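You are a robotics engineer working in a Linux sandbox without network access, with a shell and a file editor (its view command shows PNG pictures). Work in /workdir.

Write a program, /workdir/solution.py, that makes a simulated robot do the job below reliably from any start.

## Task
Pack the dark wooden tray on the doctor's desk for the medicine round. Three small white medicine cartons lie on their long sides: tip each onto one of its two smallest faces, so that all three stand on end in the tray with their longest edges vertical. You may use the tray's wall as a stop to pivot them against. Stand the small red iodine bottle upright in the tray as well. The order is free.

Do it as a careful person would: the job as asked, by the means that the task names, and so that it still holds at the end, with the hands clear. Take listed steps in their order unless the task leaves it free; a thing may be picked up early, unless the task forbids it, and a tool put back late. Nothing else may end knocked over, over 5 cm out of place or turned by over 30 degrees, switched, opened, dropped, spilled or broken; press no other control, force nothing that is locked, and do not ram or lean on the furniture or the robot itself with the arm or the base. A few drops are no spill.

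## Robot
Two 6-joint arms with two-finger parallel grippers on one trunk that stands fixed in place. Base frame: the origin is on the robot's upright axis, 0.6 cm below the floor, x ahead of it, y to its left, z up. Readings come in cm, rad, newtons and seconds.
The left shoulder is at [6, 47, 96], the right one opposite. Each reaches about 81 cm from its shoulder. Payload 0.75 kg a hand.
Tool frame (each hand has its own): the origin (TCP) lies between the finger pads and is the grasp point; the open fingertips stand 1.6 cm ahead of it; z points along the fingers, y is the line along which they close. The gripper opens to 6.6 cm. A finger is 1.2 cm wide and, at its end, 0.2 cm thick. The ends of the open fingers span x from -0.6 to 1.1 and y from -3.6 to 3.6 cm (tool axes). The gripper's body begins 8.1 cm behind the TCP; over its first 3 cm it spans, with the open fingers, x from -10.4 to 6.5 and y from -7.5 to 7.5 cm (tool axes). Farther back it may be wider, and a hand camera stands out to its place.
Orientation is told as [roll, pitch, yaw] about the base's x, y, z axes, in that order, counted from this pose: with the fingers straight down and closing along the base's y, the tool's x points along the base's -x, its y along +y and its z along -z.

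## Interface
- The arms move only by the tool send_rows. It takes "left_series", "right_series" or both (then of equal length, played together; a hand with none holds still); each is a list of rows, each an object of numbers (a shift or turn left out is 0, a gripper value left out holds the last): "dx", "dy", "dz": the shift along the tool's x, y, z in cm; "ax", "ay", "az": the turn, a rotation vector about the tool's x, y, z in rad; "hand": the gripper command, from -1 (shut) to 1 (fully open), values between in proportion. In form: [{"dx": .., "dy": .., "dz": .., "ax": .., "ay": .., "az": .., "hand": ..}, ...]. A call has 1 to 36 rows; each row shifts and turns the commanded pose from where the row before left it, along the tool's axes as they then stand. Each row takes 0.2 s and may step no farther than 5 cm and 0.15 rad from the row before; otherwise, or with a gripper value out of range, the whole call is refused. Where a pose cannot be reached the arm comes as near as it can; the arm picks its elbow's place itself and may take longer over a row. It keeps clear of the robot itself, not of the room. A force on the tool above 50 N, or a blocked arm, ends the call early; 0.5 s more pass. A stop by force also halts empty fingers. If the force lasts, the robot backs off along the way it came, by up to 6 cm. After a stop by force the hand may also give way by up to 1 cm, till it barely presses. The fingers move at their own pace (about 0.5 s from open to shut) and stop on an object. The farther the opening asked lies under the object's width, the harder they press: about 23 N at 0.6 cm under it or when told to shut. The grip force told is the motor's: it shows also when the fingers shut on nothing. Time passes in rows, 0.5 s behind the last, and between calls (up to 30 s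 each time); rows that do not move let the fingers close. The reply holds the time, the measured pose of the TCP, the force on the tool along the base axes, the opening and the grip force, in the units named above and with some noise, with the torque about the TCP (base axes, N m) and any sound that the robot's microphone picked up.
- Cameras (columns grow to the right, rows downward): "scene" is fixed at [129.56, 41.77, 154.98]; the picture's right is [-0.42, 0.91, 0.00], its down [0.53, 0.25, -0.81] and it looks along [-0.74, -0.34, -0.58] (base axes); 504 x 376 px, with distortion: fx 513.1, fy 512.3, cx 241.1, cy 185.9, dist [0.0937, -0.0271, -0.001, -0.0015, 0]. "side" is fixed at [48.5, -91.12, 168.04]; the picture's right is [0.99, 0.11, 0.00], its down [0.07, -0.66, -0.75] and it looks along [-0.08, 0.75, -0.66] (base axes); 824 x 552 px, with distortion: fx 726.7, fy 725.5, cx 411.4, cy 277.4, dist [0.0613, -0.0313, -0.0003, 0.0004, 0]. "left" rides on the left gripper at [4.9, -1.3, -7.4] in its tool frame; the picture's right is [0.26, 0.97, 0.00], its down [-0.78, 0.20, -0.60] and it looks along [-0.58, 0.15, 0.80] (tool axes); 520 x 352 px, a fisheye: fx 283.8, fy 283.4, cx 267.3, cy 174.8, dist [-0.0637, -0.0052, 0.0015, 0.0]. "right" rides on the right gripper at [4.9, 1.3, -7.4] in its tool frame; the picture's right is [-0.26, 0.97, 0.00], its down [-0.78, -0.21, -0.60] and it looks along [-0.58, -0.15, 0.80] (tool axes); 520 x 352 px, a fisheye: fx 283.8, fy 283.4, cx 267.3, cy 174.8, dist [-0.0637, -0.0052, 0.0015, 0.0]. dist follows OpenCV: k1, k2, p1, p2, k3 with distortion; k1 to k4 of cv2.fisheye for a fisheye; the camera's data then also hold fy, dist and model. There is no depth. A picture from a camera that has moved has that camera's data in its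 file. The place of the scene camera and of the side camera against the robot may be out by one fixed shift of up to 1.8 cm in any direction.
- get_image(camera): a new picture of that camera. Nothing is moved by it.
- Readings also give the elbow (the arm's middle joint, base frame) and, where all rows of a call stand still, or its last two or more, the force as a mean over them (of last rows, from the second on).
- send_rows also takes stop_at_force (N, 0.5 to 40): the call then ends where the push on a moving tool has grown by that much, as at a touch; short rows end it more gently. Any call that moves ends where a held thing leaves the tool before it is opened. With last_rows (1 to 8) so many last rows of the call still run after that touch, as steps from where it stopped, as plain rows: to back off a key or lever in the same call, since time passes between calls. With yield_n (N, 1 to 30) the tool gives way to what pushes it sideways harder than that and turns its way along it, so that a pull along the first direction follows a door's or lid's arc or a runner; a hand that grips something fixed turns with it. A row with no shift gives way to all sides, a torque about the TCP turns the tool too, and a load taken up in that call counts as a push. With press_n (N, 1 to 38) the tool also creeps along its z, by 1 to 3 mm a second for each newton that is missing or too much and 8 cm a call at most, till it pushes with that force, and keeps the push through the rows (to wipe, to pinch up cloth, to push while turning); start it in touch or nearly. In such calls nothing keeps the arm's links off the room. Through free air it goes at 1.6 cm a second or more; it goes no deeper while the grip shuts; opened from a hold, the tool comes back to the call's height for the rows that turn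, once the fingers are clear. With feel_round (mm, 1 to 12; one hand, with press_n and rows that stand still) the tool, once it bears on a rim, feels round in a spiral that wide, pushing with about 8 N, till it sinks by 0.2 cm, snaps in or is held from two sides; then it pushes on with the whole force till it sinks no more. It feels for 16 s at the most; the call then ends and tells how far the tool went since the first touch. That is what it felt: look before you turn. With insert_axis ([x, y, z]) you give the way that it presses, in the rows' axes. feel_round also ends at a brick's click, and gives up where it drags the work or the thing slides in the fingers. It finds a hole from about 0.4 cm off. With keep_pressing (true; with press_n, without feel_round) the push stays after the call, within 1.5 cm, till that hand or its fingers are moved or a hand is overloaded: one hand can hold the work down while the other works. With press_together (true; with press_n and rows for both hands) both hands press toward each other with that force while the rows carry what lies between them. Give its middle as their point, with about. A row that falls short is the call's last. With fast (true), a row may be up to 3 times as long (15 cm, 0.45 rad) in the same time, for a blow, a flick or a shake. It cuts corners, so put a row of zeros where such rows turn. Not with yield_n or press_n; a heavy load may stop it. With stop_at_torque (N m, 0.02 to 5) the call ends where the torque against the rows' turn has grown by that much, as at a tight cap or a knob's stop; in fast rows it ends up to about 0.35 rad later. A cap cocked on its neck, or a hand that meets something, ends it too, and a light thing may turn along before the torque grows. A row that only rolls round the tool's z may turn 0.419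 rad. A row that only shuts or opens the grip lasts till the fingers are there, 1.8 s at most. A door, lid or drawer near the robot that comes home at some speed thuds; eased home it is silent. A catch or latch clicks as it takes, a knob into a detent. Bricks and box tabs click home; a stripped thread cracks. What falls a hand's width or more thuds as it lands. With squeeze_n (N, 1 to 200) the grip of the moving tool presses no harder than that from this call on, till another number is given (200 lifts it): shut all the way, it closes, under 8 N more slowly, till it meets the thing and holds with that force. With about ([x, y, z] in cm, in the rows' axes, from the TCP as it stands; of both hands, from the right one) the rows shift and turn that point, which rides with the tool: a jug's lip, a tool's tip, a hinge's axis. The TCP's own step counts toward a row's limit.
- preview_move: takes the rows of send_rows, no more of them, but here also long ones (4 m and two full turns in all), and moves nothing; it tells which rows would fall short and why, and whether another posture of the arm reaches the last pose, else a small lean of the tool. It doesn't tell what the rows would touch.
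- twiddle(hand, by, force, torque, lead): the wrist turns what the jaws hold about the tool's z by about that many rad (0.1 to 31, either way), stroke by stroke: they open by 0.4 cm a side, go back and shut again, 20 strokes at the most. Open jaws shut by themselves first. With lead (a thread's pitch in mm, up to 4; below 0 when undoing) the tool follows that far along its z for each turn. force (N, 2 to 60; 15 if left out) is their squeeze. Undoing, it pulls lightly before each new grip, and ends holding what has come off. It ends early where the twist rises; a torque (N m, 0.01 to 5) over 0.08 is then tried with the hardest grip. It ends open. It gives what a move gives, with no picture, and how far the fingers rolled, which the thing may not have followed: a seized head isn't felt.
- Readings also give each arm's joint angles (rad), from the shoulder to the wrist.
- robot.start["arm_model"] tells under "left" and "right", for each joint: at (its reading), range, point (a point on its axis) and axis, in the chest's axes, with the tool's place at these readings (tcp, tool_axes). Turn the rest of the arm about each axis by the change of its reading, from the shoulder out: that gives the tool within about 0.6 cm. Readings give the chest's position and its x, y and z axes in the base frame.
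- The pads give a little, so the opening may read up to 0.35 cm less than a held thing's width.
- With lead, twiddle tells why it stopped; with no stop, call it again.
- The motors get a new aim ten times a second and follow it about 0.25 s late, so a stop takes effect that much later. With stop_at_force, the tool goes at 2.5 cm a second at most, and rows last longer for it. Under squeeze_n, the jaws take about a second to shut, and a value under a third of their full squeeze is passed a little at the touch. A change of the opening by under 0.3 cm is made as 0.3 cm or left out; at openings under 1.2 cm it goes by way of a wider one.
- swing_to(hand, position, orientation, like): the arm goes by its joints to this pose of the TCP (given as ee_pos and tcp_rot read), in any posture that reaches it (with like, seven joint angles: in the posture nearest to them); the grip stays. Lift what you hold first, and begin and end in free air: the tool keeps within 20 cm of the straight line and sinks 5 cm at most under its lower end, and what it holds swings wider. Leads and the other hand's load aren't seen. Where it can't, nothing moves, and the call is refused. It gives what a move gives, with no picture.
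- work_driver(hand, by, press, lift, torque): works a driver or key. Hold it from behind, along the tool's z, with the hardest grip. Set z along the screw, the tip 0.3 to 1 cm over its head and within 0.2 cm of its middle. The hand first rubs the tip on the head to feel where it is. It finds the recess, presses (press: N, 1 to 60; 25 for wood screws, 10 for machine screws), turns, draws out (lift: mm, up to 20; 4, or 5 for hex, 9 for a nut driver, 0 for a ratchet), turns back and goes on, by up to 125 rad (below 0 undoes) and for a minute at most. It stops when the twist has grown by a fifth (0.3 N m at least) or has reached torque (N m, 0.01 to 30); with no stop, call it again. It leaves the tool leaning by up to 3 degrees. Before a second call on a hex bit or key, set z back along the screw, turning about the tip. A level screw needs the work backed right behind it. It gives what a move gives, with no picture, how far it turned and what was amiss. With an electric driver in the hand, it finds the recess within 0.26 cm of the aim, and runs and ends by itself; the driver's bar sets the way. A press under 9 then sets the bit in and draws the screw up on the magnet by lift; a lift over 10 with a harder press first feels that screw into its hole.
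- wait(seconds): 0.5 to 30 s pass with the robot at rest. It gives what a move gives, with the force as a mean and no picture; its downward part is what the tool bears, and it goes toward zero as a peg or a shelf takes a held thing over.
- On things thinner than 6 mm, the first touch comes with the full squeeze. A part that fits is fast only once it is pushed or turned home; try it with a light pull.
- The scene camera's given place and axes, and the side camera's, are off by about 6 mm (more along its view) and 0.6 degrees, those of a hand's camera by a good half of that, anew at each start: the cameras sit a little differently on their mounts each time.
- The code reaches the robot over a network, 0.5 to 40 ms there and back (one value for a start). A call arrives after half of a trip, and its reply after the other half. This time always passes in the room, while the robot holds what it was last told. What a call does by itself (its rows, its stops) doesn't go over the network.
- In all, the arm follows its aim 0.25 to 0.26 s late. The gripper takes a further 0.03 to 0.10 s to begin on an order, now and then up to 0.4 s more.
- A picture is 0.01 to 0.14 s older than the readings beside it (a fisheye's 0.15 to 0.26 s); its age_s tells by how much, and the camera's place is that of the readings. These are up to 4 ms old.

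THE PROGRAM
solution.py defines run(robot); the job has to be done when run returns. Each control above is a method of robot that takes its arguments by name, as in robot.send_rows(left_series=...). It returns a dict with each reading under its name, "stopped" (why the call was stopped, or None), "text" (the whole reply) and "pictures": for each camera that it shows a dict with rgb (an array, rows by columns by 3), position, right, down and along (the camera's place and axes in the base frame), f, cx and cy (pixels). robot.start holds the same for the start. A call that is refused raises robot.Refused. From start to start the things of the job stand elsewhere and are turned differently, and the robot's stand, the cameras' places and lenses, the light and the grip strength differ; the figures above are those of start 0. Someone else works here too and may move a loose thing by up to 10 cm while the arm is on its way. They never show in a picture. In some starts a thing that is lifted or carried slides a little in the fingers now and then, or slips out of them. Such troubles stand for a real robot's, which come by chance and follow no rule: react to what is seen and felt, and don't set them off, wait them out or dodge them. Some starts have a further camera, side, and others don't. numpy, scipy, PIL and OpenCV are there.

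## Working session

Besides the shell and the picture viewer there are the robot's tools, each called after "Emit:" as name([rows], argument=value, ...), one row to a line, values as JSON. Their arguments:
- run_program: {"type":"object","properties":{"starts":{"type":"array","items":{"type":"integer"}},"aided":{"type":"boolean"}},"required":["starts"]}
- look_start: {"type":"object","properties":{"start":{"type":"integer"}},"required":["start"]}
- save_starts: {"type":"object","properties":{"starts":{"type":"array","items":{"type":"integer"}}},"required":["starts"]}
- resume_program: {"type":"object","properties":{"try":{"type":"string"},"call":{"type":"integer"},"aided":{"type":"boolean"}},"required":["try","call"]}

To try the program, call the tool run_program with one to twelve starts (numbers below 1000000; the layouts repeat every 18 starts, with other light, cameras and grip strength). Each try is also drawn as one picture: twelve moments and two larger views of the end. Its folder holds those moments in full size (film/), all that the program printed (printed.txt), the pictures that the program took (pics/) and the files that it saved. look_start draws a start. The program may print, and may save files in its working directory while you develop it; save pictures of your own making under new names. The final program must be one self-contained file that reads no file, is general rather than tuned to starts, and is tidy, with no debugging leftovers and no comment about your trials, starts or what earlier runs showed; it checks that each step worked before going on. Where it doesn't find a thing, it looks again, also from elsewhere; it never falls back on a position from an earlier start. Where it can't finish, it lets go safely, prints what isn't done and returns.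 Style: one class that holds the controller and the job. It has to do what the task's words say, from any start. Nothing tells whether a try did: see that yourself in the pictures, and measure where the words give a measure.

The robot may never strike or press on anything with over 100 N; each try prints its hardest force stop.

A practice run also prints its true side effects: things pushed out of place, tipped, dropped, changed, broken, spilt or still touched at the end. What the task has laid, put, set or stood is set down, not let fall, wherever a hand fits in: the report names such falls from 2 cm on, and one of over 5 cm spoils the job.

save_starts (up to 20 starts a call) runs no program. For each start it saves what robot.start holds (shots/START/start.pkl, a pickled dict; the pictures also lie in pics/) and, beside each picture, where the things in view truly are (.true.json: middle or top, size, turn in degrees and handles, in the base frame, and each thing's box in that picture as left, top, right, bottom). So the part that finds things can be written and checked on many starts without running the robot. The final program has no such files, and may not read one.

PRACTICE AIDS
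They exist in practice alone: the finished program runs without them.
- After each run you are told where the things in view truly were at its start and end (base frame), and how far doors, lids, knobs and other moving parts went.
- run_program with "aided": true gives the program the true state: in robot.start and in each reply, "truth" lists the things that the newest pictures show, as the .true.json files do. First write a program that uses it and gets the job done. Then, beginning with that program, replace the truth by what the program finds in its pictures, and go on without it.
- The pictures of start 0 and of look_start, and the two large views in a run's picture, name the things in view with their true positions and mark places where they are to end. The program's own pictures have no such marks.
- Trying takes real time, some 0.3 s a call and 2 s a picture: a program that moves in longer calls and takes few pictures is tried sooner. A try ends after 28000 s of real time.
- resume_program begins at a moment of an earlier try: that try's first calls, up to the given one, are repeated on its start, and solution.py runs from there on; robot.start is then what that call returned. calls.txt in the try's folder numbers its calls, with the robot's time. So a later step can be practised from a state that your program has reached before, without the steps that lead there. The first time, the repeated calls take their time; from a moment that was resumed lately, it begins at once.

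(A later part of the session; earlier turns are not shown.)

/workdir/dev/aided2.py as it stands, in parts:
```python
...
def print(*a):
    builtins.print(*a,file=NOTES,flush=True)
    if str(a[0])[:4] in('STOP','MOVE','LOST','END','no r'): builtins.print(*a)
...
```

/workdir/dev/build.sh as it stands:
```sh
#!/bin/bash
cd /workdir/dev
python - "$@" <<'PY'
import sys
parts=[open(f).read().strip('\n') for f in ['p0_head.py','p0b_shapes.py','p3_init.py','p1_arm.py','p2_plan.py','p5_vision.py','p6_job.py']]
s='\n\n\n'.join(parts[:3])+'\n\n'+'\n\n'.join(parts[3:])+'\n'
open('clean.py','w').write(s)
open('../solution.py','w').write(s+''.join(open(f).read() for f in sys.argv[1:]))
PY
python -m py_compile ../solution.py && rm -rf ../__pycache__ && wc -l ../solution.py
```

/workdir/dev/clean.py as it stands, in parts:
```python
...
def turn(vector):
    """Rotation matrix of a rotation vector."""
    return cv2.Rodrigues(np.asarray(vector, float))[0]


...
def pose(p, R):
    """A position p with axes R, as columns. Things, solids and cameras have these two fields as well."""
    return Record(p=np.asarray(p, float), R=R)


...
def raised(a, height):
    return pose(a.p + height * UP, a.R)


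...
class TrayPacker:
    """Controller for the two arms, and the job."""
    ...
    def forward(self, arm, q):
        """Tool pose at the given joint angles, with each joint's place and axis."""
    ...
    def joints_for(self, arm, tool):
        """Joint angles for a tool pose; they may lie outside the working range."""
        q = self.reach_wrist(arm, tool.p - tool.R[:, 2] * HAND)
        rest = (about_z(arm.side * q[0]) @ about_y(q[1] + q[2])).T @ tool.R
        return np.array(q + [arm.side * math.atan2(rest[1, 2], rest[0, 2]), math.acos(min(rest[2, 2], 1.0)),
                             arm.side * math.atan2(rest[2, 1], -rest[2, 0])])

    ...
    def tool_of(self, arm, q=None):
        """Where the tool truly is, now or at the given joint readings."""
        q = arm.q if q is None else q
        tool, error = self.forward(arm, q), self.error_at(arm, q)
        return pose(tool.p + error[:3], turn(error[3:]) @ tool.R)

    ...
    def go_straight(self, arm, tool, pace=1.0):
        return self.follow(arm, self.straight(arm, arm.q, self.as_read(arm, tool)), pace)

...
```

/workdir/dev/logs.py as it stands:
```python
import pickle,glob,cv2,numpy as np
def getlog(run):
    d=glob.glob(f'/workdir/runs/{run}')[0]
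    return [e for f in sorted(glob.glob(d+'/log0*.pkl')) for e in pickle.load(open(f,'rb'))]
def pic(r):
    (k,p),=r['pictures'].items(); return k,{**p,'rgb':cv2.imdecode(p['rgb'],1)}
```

Emit:
run_program(starts=[84,90,106,109,117,91], aided=true)

```text
start 84: the program ran to its end; ended at 424 s after 258 calls; force stops 0; side effects: none; picture: runs/076_start84/film.png
truly, at the start (base frame, cm): medicine box middle [32.4, -12.3, 77.2], turned 64.0 degrees; wooden tray middle [49.8, -2.0, 77.9], turned -91.0 degrees; medicine box middle [27.9, -1.4, 77.2], turned -162.0 degrees; medicine box middle [28.2, 7.1, 77.2], turned 108.0 degrees; iodine bottle middle [29.6, 18.1, 79.0], turned -51.0 degrees; wooden tray top [49.8, -2.0, 76.0], turned -91.0 degrees; mouse mat middle [51.1, -1.4, 74.9], turned -161.0 degrees; keyboard three key middle [65.4, 12.1, 76.4], slid to -0.0 (shut 0.0, open 0.2); keyboard six key middle [65.3, 10.0, 76.5], slid to -0.0 (shut 0.0, open 0.2); keyboard nine key middle [65.2, 7.9, 76.6], slid to -0.0 (shut 0.0, open 0.2); keyboard two key middle [67.5, 12.0, 76.4], slid to -0.0 (shut 0.0, open 0.2); keyboard five key middle [67.4, 9.9, 76.5], slid to -0.0 (shut 0.0, open 0.2); keyboard eight key middle [67.3, 7.8, 76.6], slid to -0.0 (shut 0.0, open 0.2); pen middle [67.6, 19.9, 75.2], turned 179.0 degrees; keyboard zero key middle [69.6, 14.0, 76.3], slid to -0.0 (shut 0.0, open 0.2); keyboard one key middle [69.6, 11.9, 76.4], slid to -0.0 (shut 0.0, open 0.2)
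truly, at the end (base frame, cm): medicine box middle [44.8, -8.6, 79.9], turned 179.0 degrees; wooden tray middle [49.8, -2.0, 77.9], turned -91.0 degrees; medicine box middle [55.8, 4.8, 79.9], turned -1.0 degrees; medicine box middle [55.7, -5.1, 79.9], turned -1.0 degrees; iodine bottle middle [44.7, 1.1, 80.3], turned 0.0 degrees; wooden tray top [49.8, -2.0, 76.0], turned -91.0 degrees
truly, parts that move: keyboard three key slides from 0 (shut) to 2 (open) mm: -0 at the start, -0 to -0 on the way, -0 at the end; keyboard six key slides from 0 (shut) to 2 (open) mm: -0 at the start, -0 to -0 on the way, -0 at the end; keyboard nine key slides from 0 (shut) to 2 (open) mm: -0 at the start, -0 to -0 on the way, -0 at the end; keyboard two key slides from 0 (shut) to 2 (open) mm: -0 at the start, -0 to -0 on the way, -0 at the end; keyboard five key slides from 0 (shut) to 2 (open) mm: -0 at the start, -0 to -0 on the way, -0 at the end; keyboard eight key slides from 0 (shut) to 2 (open) mm: -0 at the start, -0 to -0 on the way, -0 at the end; keyboard zero key slides from 0 (shut) to 2 (open) mm: -0 at the start, -0 to -0 on the way, -0 at the end; keyboard one key slides from 0 (shut) to 2 (open) mm: -0 at the start, -0 to -0 on the way, -0 at the end
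!stop stopped in row 4 (right hand): the held thing left the tool; the commanded pose is now the measured one [ 0.0 -1.0  0.0 -0.0  0.0  0.0]
!stop stopped in row 4 (left hand): the held thing left the tool; the commanded pose is now the measured one [-0.0  1.0 -2.0 -1.0  1.0  1.0]
!changed 4 by [0.0 0.0 0.0] 0.0 bel 0.85 err [ 4.1 -5.4  0.1] tilt 0 h 5.0 foot 0.0
!pick failed 6.59
!stop stopped in row 4 (right hand): the held thing left the tool; the commanded pose is now the measured one [-0.0 -1.0 -1.0  1.0  1.0  0.0]
All three cartons and the bottle stand in the tray.

start 90: the program ran to its end; ended at 425 s after 268 calls; force stops 0; side effects: none; picture: runs/076_start90/film.png
truly, at the start (base frame, cm): medicine box middle [41.1, -18.9, 77.1], turned 51.0 degrees; wooden tray middle [59.0, 1.8, 77.8], turned -87.0 degrees; medicine box middle [38.2, -5.0, 77.1], turned 57.0 degrees; medicine box middle [41.1, 5.0, 77.1], turned 63.0 degrees; iodine bottle middle [36.0, 12.6, 78.8], turned -72.0 degrees; wooden tray top [59.0, 1.8, 75.9], turned -87.0 degrees; mouse mat middle [60.3, 2.5, 74.7], turned -157.0 degrees
truly, at the end (base frame, cm): medicine box middle [54.5, -5.2, 79.8], turned 165.0 degrees; wooden tray middle [59.0, 1.8, 77.8], turned -87.0 degrees; medicine box middle [54.0, 4.8, 79.8], turned 165.0 degrees; medicine box middle [61.4, -1.6, 79.8], turned 165.0 degrees; iodine bottle middle [61.0, 8.6, 80.1], turned 36.0 degrees; wooden tray top [59.0, 1.8, 75.9], turned -87.0 degrees
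truly, parts that move: desk upper drawer slides from 0 (shut) to 330 (open) mm: 0 at the start, 0 to 0 on the way, 0 at the end; keyboard nine key slides from 0 (shut) to 2 (open) mm: -0 at the start, -0 to -0 on the way, -0 at the end; keyboard six key slides from 0 (shut) to 2 (open) mm: -0 at the start, -0 to -0 on the way, -0 at the end; keyboard three key slides from 0 (shut) to 2 (open) mm: -0 at the start, -0 to -0 on the way, -0 at the end; keyboard eight key slides from 0 (shut) to 2 (open) mm: -0 at the start, -0 to -0 on the way, -0 at the end; keyboard five key slides from 0 (shut) to 2 (open) mm: -0 at the start, -0 to -0 on the way, -0 at the end; keyboard two key slides from 0 (shut) to 2 (open) mm: -0 at the start, -0 to -0 on the way, -0 at the end; keyboard seven key slides from 0 (shut) to 2 (open) mm: -0 at the start, -0 to -0 on the way, -0 at the end
!changed 4 by [0.0 0.0 0.0] 0.0 bel 0.11 err [ 0.1 -0.1 -0.1] tilt 0 h 5.0 foot 0.0
!pick failed 6.6
All three cartons and the bottle stand in the tray.

start 106: the program ran to its end; ended at 376 s after 236 calls; force stops 0; side effects: none; picture: runs/076_start106/film.png
truly, at the start (base frame, cm): medicine box middle [31.0, -6.0, 76.5], turned -11.0 degrees; wooden tray middle [51.3, 2.2, 77.1], turned -84.0 degrees; medicine box middle [29.7, 1.6, 76.5], turned -177.0 degrees; medicine box middle [31.1, 9.1, 76.5], turned -79.0 degrees; iodine bottle middle [36.0, 23.5, 78.2], turned -94.0 degrees; wooden tray top [51.3, 2.2, 75.3], turned -84.0 degrees; mouse mat middle [52.5, 3.0, 74.1], turned -154.0 degrees; desk upper drawer middle [41.5, 10.3, 59.3], slid to 0.0 (shut 0.0, open 33.0); keyboard nine key middle [65.5, 13.8, 75.8], slid to -0.0 (shut 0.0, open 0.2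); keyboard six key middle [65.4, 15.9, 75.7], slid to -0.0 (shut 0.0, open 0.2); keyboard eight key middle [67.6, 13.9, 75.8], slid to -0.0 (shut 0.0, open 0.2)
truly, at the end (base frame, cm): medicine box middle [57.3, -0.7, 79.1], turned 165.0 degrees; wooden tray middle [51.3, 2.2, 77.1], turned -84.0 degrees; medicine box middle [46.7, -2.0, 79.1], turned -15.0 degrees; medicine box middle [56.1, 9.4, 79.1], turned -15.0 degrees; iodine bottle middle [45.6, 8.9, 79.5], turned -51.0 degrees; wooden tray top [51.3, 2.2, 75.3], turned -84.0 degrees
truly, parts that move: desk upper drawer slides from 0 (shut) to 330 (open) mm: 0 at the start, 0 to 0 on the way, 0 at the end; keyboard nine key slides from 0 (shut) to 2 (open) mm: -0 at the start, -0 to -0 on the way, -0 at the end; keyboard six key slides from 0 (shut) to 2 (open) mm: -0 at the start, -0 to -0 on the way, -0 at the end; keyboard eight key slides from 0 (shut) to 2 (open) mm: -0 at the start, -0 to -0 on the way, -0 at the end; keyboard three key slides from 0 (shut) to 2 (open) mm: -0 at the start, -0 to -0 on the way, -0 at the end; keyboard five key slides from 0 (shut) to 2 (open) mm: -0 at the start, -0 to -0 on the way, -0 at the end; keyboard seven key slides from 0 (shut) to 2 (open) mm: -0 at the start, -0 to -0 on the way, -0 at the end; keyboard two key slides from 0 (shut) to 2 (open) mm: -0 at the start, -0 to -0 on the way, -0 at the end
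!stop stopped in row 4 (right hand): the held thing left the tool; the commanded pose is now the measured one [-0.0 -1.0 -1.0 -1.0  0.0  0.0]
!stop stopped in row 4 (left hand): the held thing left the tool; the commanded pose is now the measured one [-0.0 -0.0  1.0 -2.0 -0.0  2.0]
All three cartons and the bottle stand in the tray.

start 109: the program ran to its end; ended at 367 s after 234 calls; force stops 0; side effects: none; picture: runs/076_start109/film.png
truly, at the start (base frame, cm): medicine box middle [31.1, -12.3, 76.5], turned 124.0 degrees; wooden tray middle [54.8, 2.3, 77.2], turned -91.0 degrees; medicine box middle [32.0, -2.1, 76.5], turned -171.0 degrees; medicine box middle [38.0, 12.7, 76.5], turned 44.0 degrees; iodine bottle middle [50.0, 23.0, 78.3], turned -150.0 degrees; wooden tray top [54.8, 2.3, 75.3], turned -91.0 degrees; mouse mat middle [56.1, 2.9, 74.2], turned -161.0 degrees
truly, at the end (base frame, cm): medicine box middle [53.3, -4.3, 79.2], turned -20.0 degrees; wooden tray middle [54.8, 2.3, 77.2], turned -91.0 degrees; medicine box middle [49.9, 2.4, 79.2], turned -20.0 degrees; medicine box middle [60.6, 5.9, 79.2], turned -20.0 degrees; iodine bottle middle [50.5, 10.0, 79.5], turned -140.0 degrees; wooden tray top [54.8, 2.3, 75.3], turned -91.0 degrees
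truly, parts that move: desk upper drawer slides from 0 (shut) to 330 (open) mm: 0 at the start, 0 to 0 on the way, 0 at the end; keyboard nine key slides from 0 (shut) to 2 (open) mm: -0 at the start, -0 to -0 on the way, -0 at the end; keyboard six key slides from 0 (shut) to 2 (open) mm: -0 at the start, -0 to -0 on the way, -0 at the end; keyboard three key slides from 0 (shut) to 2 (open) mm: -0 at the start, -0 to -0 on the way, -0 at the end; keyboard eight key slides from 0 (shut) to 2 (open) mm: -0 at the start, -0 to -0 on the way, -0 at the end; keyboard five key slides from 0 (shut) to 2 (open) mm: -0 at the start, -0 to -0 on the way, -0 at the end; keyboard two key slides from 0 (shut) to 2 (open) mm: -0 at the start, -0 to -0 on the way, -0 at the end; keyboard seven key slides from 0 (shut) to 2 (open) mm: -0 at the start, -0 to -0 on the way, -0 at the end
All three cartons and the bottle stand in the tray.

start 117: the program ran to its end; ended at 430 s after 267 calls; force stops 0; side effects: none; picture: runs/076_start117/film.png
truly, at the start (base frame, cm): medicine box middle [33.9, -17.7, 76.3], turned -66.0 degrees; wooden tray middle [50.7, -0.2, 77.0], turned -87.0 degrees; medicine box middle [30.1, -8.5, 76.3], turned -130.0 degrees; medicine box middle [30.4, 2.9, 76.3], turned 114.0 degrees; iodine bottle middle [25.3, 19.5, 78.0], turned -137.0 degrees; wooden tray top [50.7, -0.2, 75.1], turned -87.0 degrees; mouse mat middle [51.9, 0.5, 73.9], turned -157.0 degrees; keyboard nine key middle [65.4, 10.6, 75.6], slid to -0.0 (shut 0.0, open 0.2); keyboard six key middle [65.4, 12.7, 75.5], slid to -0.0 (shut 0.0, open 0.2); keyboard three key middle [65.4, 14.8, 75.4], slid to -0.0 (shut 0.0, open 0.2); desk upper drawer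 middle [41.3, 8.3, 59.1], slid to 0.0 (shut 0.0, open 33.0); keyboard eight key middle [67.5, 10.7, 75.6], slid to -0.0 (shut 0.0, open 0.2); keyboard five key middle [67.5, 12.8, 75.5], slid to -0.0 (shut 0.0, open 0.2); keyboard two key middle [67.5, 14.9, 75.4], slid to -0.0 (shut 0.0, open 0.2); keyboard seven key middle [69.6, 10.7, 75.6], slid to -0.0 (shut 0.0, open 0.2); keyboard four key middle [69.6, 12.8, 75.5], slid to -0.0 (shut 0.0, open 0.2)
truly, at the end (base frame, cm): medicine box middle [46.0, -7.4, 79.0], turned -24.0 degrees; wooden tray middle [50.7, -0.2, 77.0], turned -87.0 degrees; medicine box middle [45.5, 3.0, 79.0], turned -24.0 degrees; medicine box middle [56.4, -3.1, 79.0], turned -24.0 degrees; iodine bottle middle [55.9, 6.8, 79.3], turned 4.0 degrees; wooden tray top [50.7, -0.2, 75.1], turned -87.0 degrees
truly, parts that move: keyboard nine key slides from 0 (shut) to 2 (open) mm: -0 at the start, -0 to -0 on the way, -0 at the end; keyboard six key slides from 0 (shut) to 2 (open) mm: -0 at the start, -0 to -0 on the way, -0 at the end; keyboard three key slides from 0 (shut) to 2 (open) mm: -0 at the start, -0 to -0 on the way, -0 at the end; desk upper drawer slides from 0 (shut) to 330 (open) mm: 0 at the start, 0 to 0 on the way, 0 at the end; keyboard eight key slides from 0 (shut) to 2 (open) mm: -0 at the start, -0 to -0 on the way, -0 at the end; keyboard five key slides from 0 (shut) to 2 (open) mm: -0 at the start, -0 to -0 on the way, -0 at the end; keyboard two key slides from 0 (shut) to 2 (open) mm: -0 at the start, -0 to -0 on the way, -0 at the end; keyboard seven key slides from 0 (shut) to 2 (open) mm: -0 at the start, -0 to -0 on the way, -0 at the end
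!changed 4 by [0.0 0.0 0.0] 0.0 bel 0.80 err [-1.5 -8.8  0.0] tilt 0 h 5.0 foot 0.0
!pick failed 6.6
!stop stopped in row 4 (left hand): the held thing left the tool; the commanded pose is now the measured one [-0.0 -1.0 -0.0 -0.0  0.0  0.0]
All three cartons and the bottle stand in the tray.

start 91: the program ran to its end; ended at 419 s after 268 calls; force stops 0; side effects: none; picture: runs/076_start91/film.png
truly, at the start (base frame, cm): medicine box middle [31.1, -12.3, 76.5], turned 124.0 degrees; wooden tray middle [54.8, 2.3, 77.2], turned -91.0 degrees; medicine box middle [32.1, -2.1, 76.5], turned -171.0 degrees; medicine box middle [38.0, 12.7, 76.5], turned 44.0 degrees; iodine bottle middle [50.0, 23.0, 78.3], turned -150.0 degrees; wooden tray top [54.8, 2.3, 75.3], turned -91.0 degrees; mouse mat middle [56.1, 2.9, 74.2], turned -161.0 degrees
truly, at the end (base frame, cm): medicine box middle [56.9, -4.7, 79.2], turned -17.0 degrees; wooden tray middle [54.8, 2.3, 77.2], turned -91.0 degrees; medicine box middle [60.5, 5.4, 79.2], turned -17.0 degrees; medicine box middle [50.0, 2.1, 79.2], turned -17.0 degrees; iodine bottle middle [50.4, 9.1, 79.5], turned -173.0 degrees; wooden tray top [54.8, 2.3, 75.3], turned -91.0 degrees
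truly, parts that move: desk upper drawer slides from 0 (shut) to 330 (open) mm: 0 at the start, 0 to 0 on the way, 0 at the end; keyboard nine key slides from 0 (shut) to 2 (open) mm: -0 at the start, -0 to -0 on the way, -0 at the end; keyboard six key slides from 0 (shut) to 2 (open) mm: -0 at the start, -0 to -0 on the way, -0 at the end; keyboard three key slides from 0 (shut) to 2 (open) mm: -0 at the start, -0 to -0 on the way, -0 at the end; keyboard eight key slides from 0 (shut) to 2 (open) mm: -0 at the start, -0 to -0 on the way, -0 at the end; keyboard five key slides from 0 (shut) to 2 (open) mm: -0 at the start, -0 to -0 on the way, -0 at the end; keyboard two key slides from 0 (shut) to 2 (open) mm: -0 at the start, -0 to -0 on the way, -0 at the end; keyboard seven key slides from 0 (shut) to 2 (open) mm: -0 at the start, -0 to -0 on the way, -0 at the end
!changed 4 by [0.0 0.0 0.0] 0.0 bel 0.59 err [ 0.1 -7.1  0.1] tilt 0 h 5.0 foot 0.0
!pick failed 6.59
All three cartons and the bottle stand in the tray.
```

```bash
cd /workdir/dev && cat > q1.py <<'E'
from logs import *
for run in ['076_start84','076_start106','076_start117']:
    L=getlog(run)
    for i,(n,k,r) in enumerate(L):
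        if n=='send_rows' and r and r['stopped']:
            a='left' if 'left_series' in k else 'right'
            close='hand' in k[a+'_series'][0]
            print(run,i,'close' if close else 'move')
            if close: continue
            for j in range(i-2,i+4):
                nn,kk,rr=L[j]
                if nn!='send_rows': continue
                rows=kk.get(a+'_series')
                print('   ',j,rows and len(rows),rows and 'hand' in rows[0] and round((rows[0]['hand']+1)*3.3,2),rr[a+'_ee_pos'],rr[a+'_opening'],rr[a+'_gripper_force'],rr[a+'_ft_force'],bool(rr['stopped']))
E
python q1.py; grep -h "slide\|slid\|lowered\|borne" ../runs/076_*/notes.txt | cut -c1-150
```

```text
076_start84 37 close
076_start84 94 close
076_start84 220 close
076_start106 35 close
076_start106 89 close
076_start117 171 close
[39]   slide [ 0.0  0.0 -0.1] [0.4 0.1 0.1]
[45]   slide [-0.1  0.0 -0.0] [-0.7  0.7 -0.1]
[53]   lowered [ 0.2  0.3 -0.1] 1.0:1.00/3.3 0.6:0.85/2.9 0.2:0.30/2.8 -0.2:-0.10/3.6 -0.6:-0.09/3.1 -1.0:-0.09/3.8
[93]   slide [-0.1  0.0  0.0] [0.5 0.1 0.2]
[100]   slide [-0.1  0.1  0.1] [-0.8 -2.3  0.6]
[110]   lowered [ 0.1 -0.3 -0.6] 1.0:1.01/3.2 0.6:0.51/3.4 0.2:0.28/3.7 -0.2:-0.35/2.8 -0.6:-0.45/2.7 -1.0:-0.46/2.7 -1.4:-0.56/3.2
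[149]   slide [ 0.0 -0.0 -0.0] [ 0.0  0.7 -0.0]
[155]   slide [-0.1 -0.0  0.0] [-0.2 -0.0  0.2]
[166]   lowered [ 0.1 -0.2 -1.7] 1.0:1.25/1.8 0.6:0.71/1.8 0.2:0.26/1.7 -0.2:-0.11/1.6 -0.6:-0.32/1.3 -1.0:-0.42/1.3 -1.4:-0.81/1.7 -1.8:-1.38/2.6 -2.
[203]   slide [ 0.1 -0.0  0.1] [-0.6 -0.0 -0.7]
[209]   slide [-0.0  0.0 -0.1] [-0.0 -0.2 -0.2]
[218]   lowered [ 0.3 -0.2 -0.5] 1.0:0.92/11.0 0.6:0.82/11.8 0.2:0.45/11.8 -0.2:-0.21/11.3 -0.6:-0.42/11.4 -1.0:-0.55/12.4 -1.4:-0.54/12.3
[38]   slide [-0.0 -0.0  0.1] [-0.2 -0.6  0.1]
[45]   slide [-0.1  0.0 -0.1] [ 0.3 -0.4  0.4]
[54]   lowered [ 0.2 -0.0 -0.2] 1.0:0.91/4.4 0.6:0.63/4.4 0.2:0.09/4.3 -0.2:0.02/4.9 -0.6:0.02/4.7 -1.0:-0.23/4.5
[93]   slide [-0.0 -0.1 -0.1] [ 0.1 -1.8  0.2]
[99]   slide [0.0 0.0 0.3] [ 0.4  2.2 -0.9]
[108]   lowered [ 0.3  0.2 -0.3] 1.0:0.82/4.6 0.6:0.28/4.4 0.2:0.36/4.2 -0.2:-0.11/3.8 -0.6:-0.28/4.2 -1.0:-0.30/4.4
[147]   slide [ 0.1  0.0 -0.1] [ 0.1  0.5 -0.1]
[153]   slide [-0.0 -0.0  0.1] [0.2 0.2 0.7]
[163]   lowered [ 0.2 -0.1 -0.6] 1.0:1.03/4.6 0.6:0.81/4.9 0.2:0.09/4.7 -0.2:-0.11/4.1 -0.6:-0.18/5.1 -1.0:-0.34/5.4 -1.4:-0.62/5.2
[201]   slide [ 0.1 -0.0 -0.1] [ 0.2 -1.1 -0.1]
[207]   slide [ 0.1  0.0 -0.0] [-0.0 -0.7  0.2]
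[216]   lowered [ 0.3 -0.3 -0.2] 1.0:1.04/12.0 0.6:0.62/11.9 0.2:0.45/12.5 -0.2:-0.09/12.0 -0.6:-0.15/11.6 -1.0:-0.20/12.2
[40]   slide [-0.0 -0.0 -0.0] [ 0.1 -0.3 -0.4]
[46]   slide [ 0.0  0.0 -0.0] [ 0.1 -0.1 -0.1]
[56]   lowered [ 0.1  0.3 -0.7] 1.0:0.93/3.6 0.6:0.56/3.2 0.2:-0.02/3.3 -0.2:-0.23/3.6 -0.6:-0.24/3.2 -1.0:-0.37/3.4 -1.4:-0.65/3.9
[118]   slide [-0.0  0.0 -0.1] [-0.3 -0.1  0.1]
[125]   slide [ 0.1 -0.0 -0.0] [-0.1  0.1 -0.1]
[133]   lowered [ 0.2 -0.2  0.2] 1.0:1.56/12.7 0.6:0.59/12.2 0.2:0.22/13.0 -0.2:0.22/12.5 -0.6:0.19/12.2
[175]   slide [ 0.1  0.0 -0.1] [-0.1 -0.9 -0.1]
[182]   slide [-0.1  0.0  0.0] [ 0.1 -0.8  0.3]
[192]   lowered [ 0.1 -0.2 -1.6] 1.0:0.93/2.6 0.6:0.38/2.8 0.2:-0.07/2.8 -0.2:-0.25/3.0 -0.6:-0.26/2.6 -1.0:-0.64/2.7 -1.4:-1.13/3.1 -1.8:-1.61/3.1
[230]   slide [ 0.1 -0.0 -0.0] [-0.3  0.9 -0.1]
[237]   slide [-0.1 -0.1  0.0] [-0.0  0.1  0.0]
[248]   lowered [ 0.1 -0.0 -1.5] 1.0:0.89/3.6 0.6:0.42/3.8 0.2:0.13/3.4 -0.2:-0.43/3.2 -0.6:-0.45/3.3 -1.0:-0.75/3.7 -1.4:-1.02/3.8 -1.8:-1.49/3.7
[41]   slide [-0.1 -0.0  0.0] [-0.1  0.5 -0.4]
[47]   slide [-0.1 -0.0  0.0] [0.6 0.2 0.1]
[58]   lowered [ 0.3  0.2 -0.4] 1.0:1.06/3.2 0.6:0.53/3.1 0.2:0.25/3.7 -0.2:-0.32/3.1 -0.6:-0.29/2.9 -1.0:-0.32/3.6 -1.4:-0.44/3.9
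[98]   slide [ 0.0 -0.0 -0.0] [ 0.4  0.6 -0.1]
[104]   slide [-0.0  0.0  0.0] [-0.0 -0.8  0.2]
[114]   lowered [ 0.2 -0.3 -0.6] 1.0:1.02/3.1 0.6:0.59/3.1 0.2:-0.33/2.9 -0.6:-0.50/3.6 -1.0:-0.55/3.5 -1.4:-0.59/3.4
[151]   slide [ 0.1  0.1 -0.3] [ 0.6 -1.3  1.1]
[157]   slide [ 0.0 -0.0  0.0] [ 0.4  0.4 -0.0]
[165]   lowered [ 0.2 -0.1  0.3] 1.0:0.74/12.7 0.6:0.88/12.5 0.2:0.75/12.4 -0.2:0.34/12.5 -0.6:0.31/12.6
[224]   slide [ 0.0 -0.1  0.0] [0.4 0.0 0.5]
[231]   slide [-0.1 -0.0  0.1] [-0.2 -0.7 -0.2]
[239]   lowered [ 0.2  0.2 -0.2] 1.0:1.09/3.2 0.6:0.92/3.5 0.2:0.18/3.5 -0.2:-0.05/3.5 -0.6:-0.06/3.3 -1.0:-0.17/3.8
[70]   slide [ 0.0  0.0 -0.1] [ 0.9  0.5 -0.0]
[77]   slide [0.0 0.1 0.1] [ 0.1 -1.4  0.8]
[87]   lowered [ 0.2 -0.0 -0.1] 1.0:1.01/3.1 0.6:0.74/3.7 0.2:0.25/2.9 -0.2:-0.06/3.6 -0.6:-0.10/3.6 -1.0:-0.14/3.3
[123]   slide [-0.0  0.0 -0.0] [-0.4 -1.2 -0.0]
[130]   slide [-0.0  0.0 -0.0] [ 0.1 -0.0  0.0]
[137]   lowered [ 0.2 -0.1  0.1] 1.0:1.20/12.1 0.6:0.52/12.3 0.2:0.13/12.3 -0.2:0.06/11.7 -0.6:0.14/12.4
[177]   slide [-0.0  0.0  0.1] [-0.3  0.2  0.2]
[183]   slide [ 0.0 -0.0 -0.1] [-0.2  0.1 -0.3]
[195]   lowered [ 0.1 -0.1 -1.7] 1.0:0.70/2.9 0.6:0.27/3.3 0.2:-0.10/3.3 -0.2:-0.24/3.6 -0.6:-0.23/3.1 -1.0:-0.60/3.8 -1.4:-0.79/3.7 -1.8:-1.37/3.2 -2
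[234]   slide [0.0 0.0 0.1] [-0.2  0.9  0.1]
[241]   slide [-0.2 -0.0 -0.1] [-0.7 -1.7 -0.2]
[249]   lowered [ 0.2  0.2 -0.1] 1.0:1.07/2.7 0.6:0.67/3.1 0.2:0.27/3.0 -0.2:0.10/3.7 -0.6:0.01/3.1 -1.0:-0.13/3.2
[40]   slide [-0.0 -0.0 -0.1] [ 0.3 -1.5  0.2]
[46]   slide [-0.1  0.1  0.1] [-0.3 -0.1 -0.3]
[55]   lowered [ 0.2 -0.2 -0.4] 1.0:0.80/4.1 0.6:0.54/4.1 0.2:0.20/3.9 -0.2:-0.17/4.2 -0.6:-0.30/4.5 -1.0:-0.31/4.2 -1.4:-0.37/4.4
[93]   slide [-0.0 -0.0  0.0] [-0.2 -0.0 -0.8]
[99]   slide [-0.0 -0.0  0.1] [0.0 0.7 0.2]
[109]   lowered [ 0.3  0.1 -0.4] 1.0:1.01/4.3 0.6:0.39/3.9 0.2:0.14/4.0 -0.2:-0.09/4.3 -0.6:-0.35/4.1 -1.0:-0.40/4.4 -1.4:-0.44/4.5
[179]   slide [-0.1 -0.0  0.0] [ 0.7  3.0 -0.3]
[186]   slide [ 0.2 -0.0  0.1] [ 0.1  0.8 -0.9]
[194]   lowered [ 0.2 -0.2 -0.2] 1.0:1.28/4.2 0.6:0.67/4.7 0.2:0.03/4.7 -0.2:-0.06/4.5 -0.6:-0.10/4.5 -1.0:-0.19/4.2
[235]   slide [ 0.0  0.0 -0.1] [-0.1 -0.3  0.3]
[241]   slide [-0.0 -0.0 -0.0] [ 0.0 -0.1 -0.6]
[250]   lowered [ 0.4 -0.3 -0.0] 1.0:1.58/12.7 0.6:1.26/12.3 0.2:0.80/13.1 -0.2:0.26/12.3 -0.6:-0.02/12.2 -1.0:-0.02/11.8
```

```bash
cd /workdir/dev && ./build.sh && cat > q2.py <<'E'
import clean as C, numpy as np
from logs import *
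L=getlog('076_start106')
class R:
    class Refused(Exception): pass
    def __init__(s): s.start=dict(L[0][2]); s.stops=[]
    def send_rows(s,**k):
        rows=k['left_series']; arm=P.arms['left']; t=P.forward(arm,s.q)
        stop=s.stops.pop(0) if s.stops else None
        p,Rm=t.p,t.R
        for r in rows[:stop]:
            p=p+Rm@[r.get(a,0) for a in('dx','dy','dz')]; Rm=Rm@C.turn([r.get(a,0) for a in('ax','ay','az')])
        s.q=P.joints_for(arm,C.pose(p,Rm)); print('  call',len(rows),stop,p.round(2))
        return {**s.start,'left_joint angles':list(np.insert(s.q,2,0)),'left_opening':2.9,'left_gripper_force':s.f,'stopped':stop and 'stopped in row 4 (left hand): the held thing left the tool; the'}
for stops,f in (([4],3.0),([4,1,99],3.0),([1]*9,3.0),([4],0.0),([],3.0)):
    r=R(); P=C.TrayPacker(r); arm=P.arms['left']; arm.lag[:]=0; r.q=arm.q.copy(); r.stops=list(stops); r.f=f
    goal=C.raised(P.tool_of(arm),6.5); print(stops,f,goal.p.round(2)); print(P.go_straight(arm,goal))
E
python q2.py; awk 'length>120' ../solution.py | wc -l; python -m pyflakes ../solution.py 2>&1 | head
```

```text
1415 ../solution.py
[4] 3.0 [ 33.76  24.68 117.5 ]
  call 10 4 [ 33.76  24.68 113.41]
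  call 7 None [ 33.76  24.68 117.5 ]
True
[4, 1, 99] 3.0 [ 33.76  24.68 117.5 ]
  call 10 4 [ 33.76  24.68 113.41]
  call 7 1 [ 33.76  24.68 113.78]
  call 6 99 [ 33.76  24.68 117.5 ]
  call 2 None [ 33.76  24.68 117.5 ]
True
[1, 1, 1, 1, 1, 1, 1, 1, 1] 3.0 [ 33.76  24.68 117.5 ]
  call 10 1 [ 33.76  24.68 111.37]
  call 9 1 [ 33.76  24.68 111.76]
  call 9 1 [ 33.76  24.68 112.14]
  call 8 1 [ 33.76  24.68 112.54]
False
[4] 0.0 [ 33.76  24.68 117.5 ]
  call 10 4 [ 33.76  24.68 113.41]
False
[] 3.0 [ 33.76  24.68 117.5 ]
  call 10 None [ 33.76  24.68 117.5 ]
True
0
python3.13: No module named pyflakes
```

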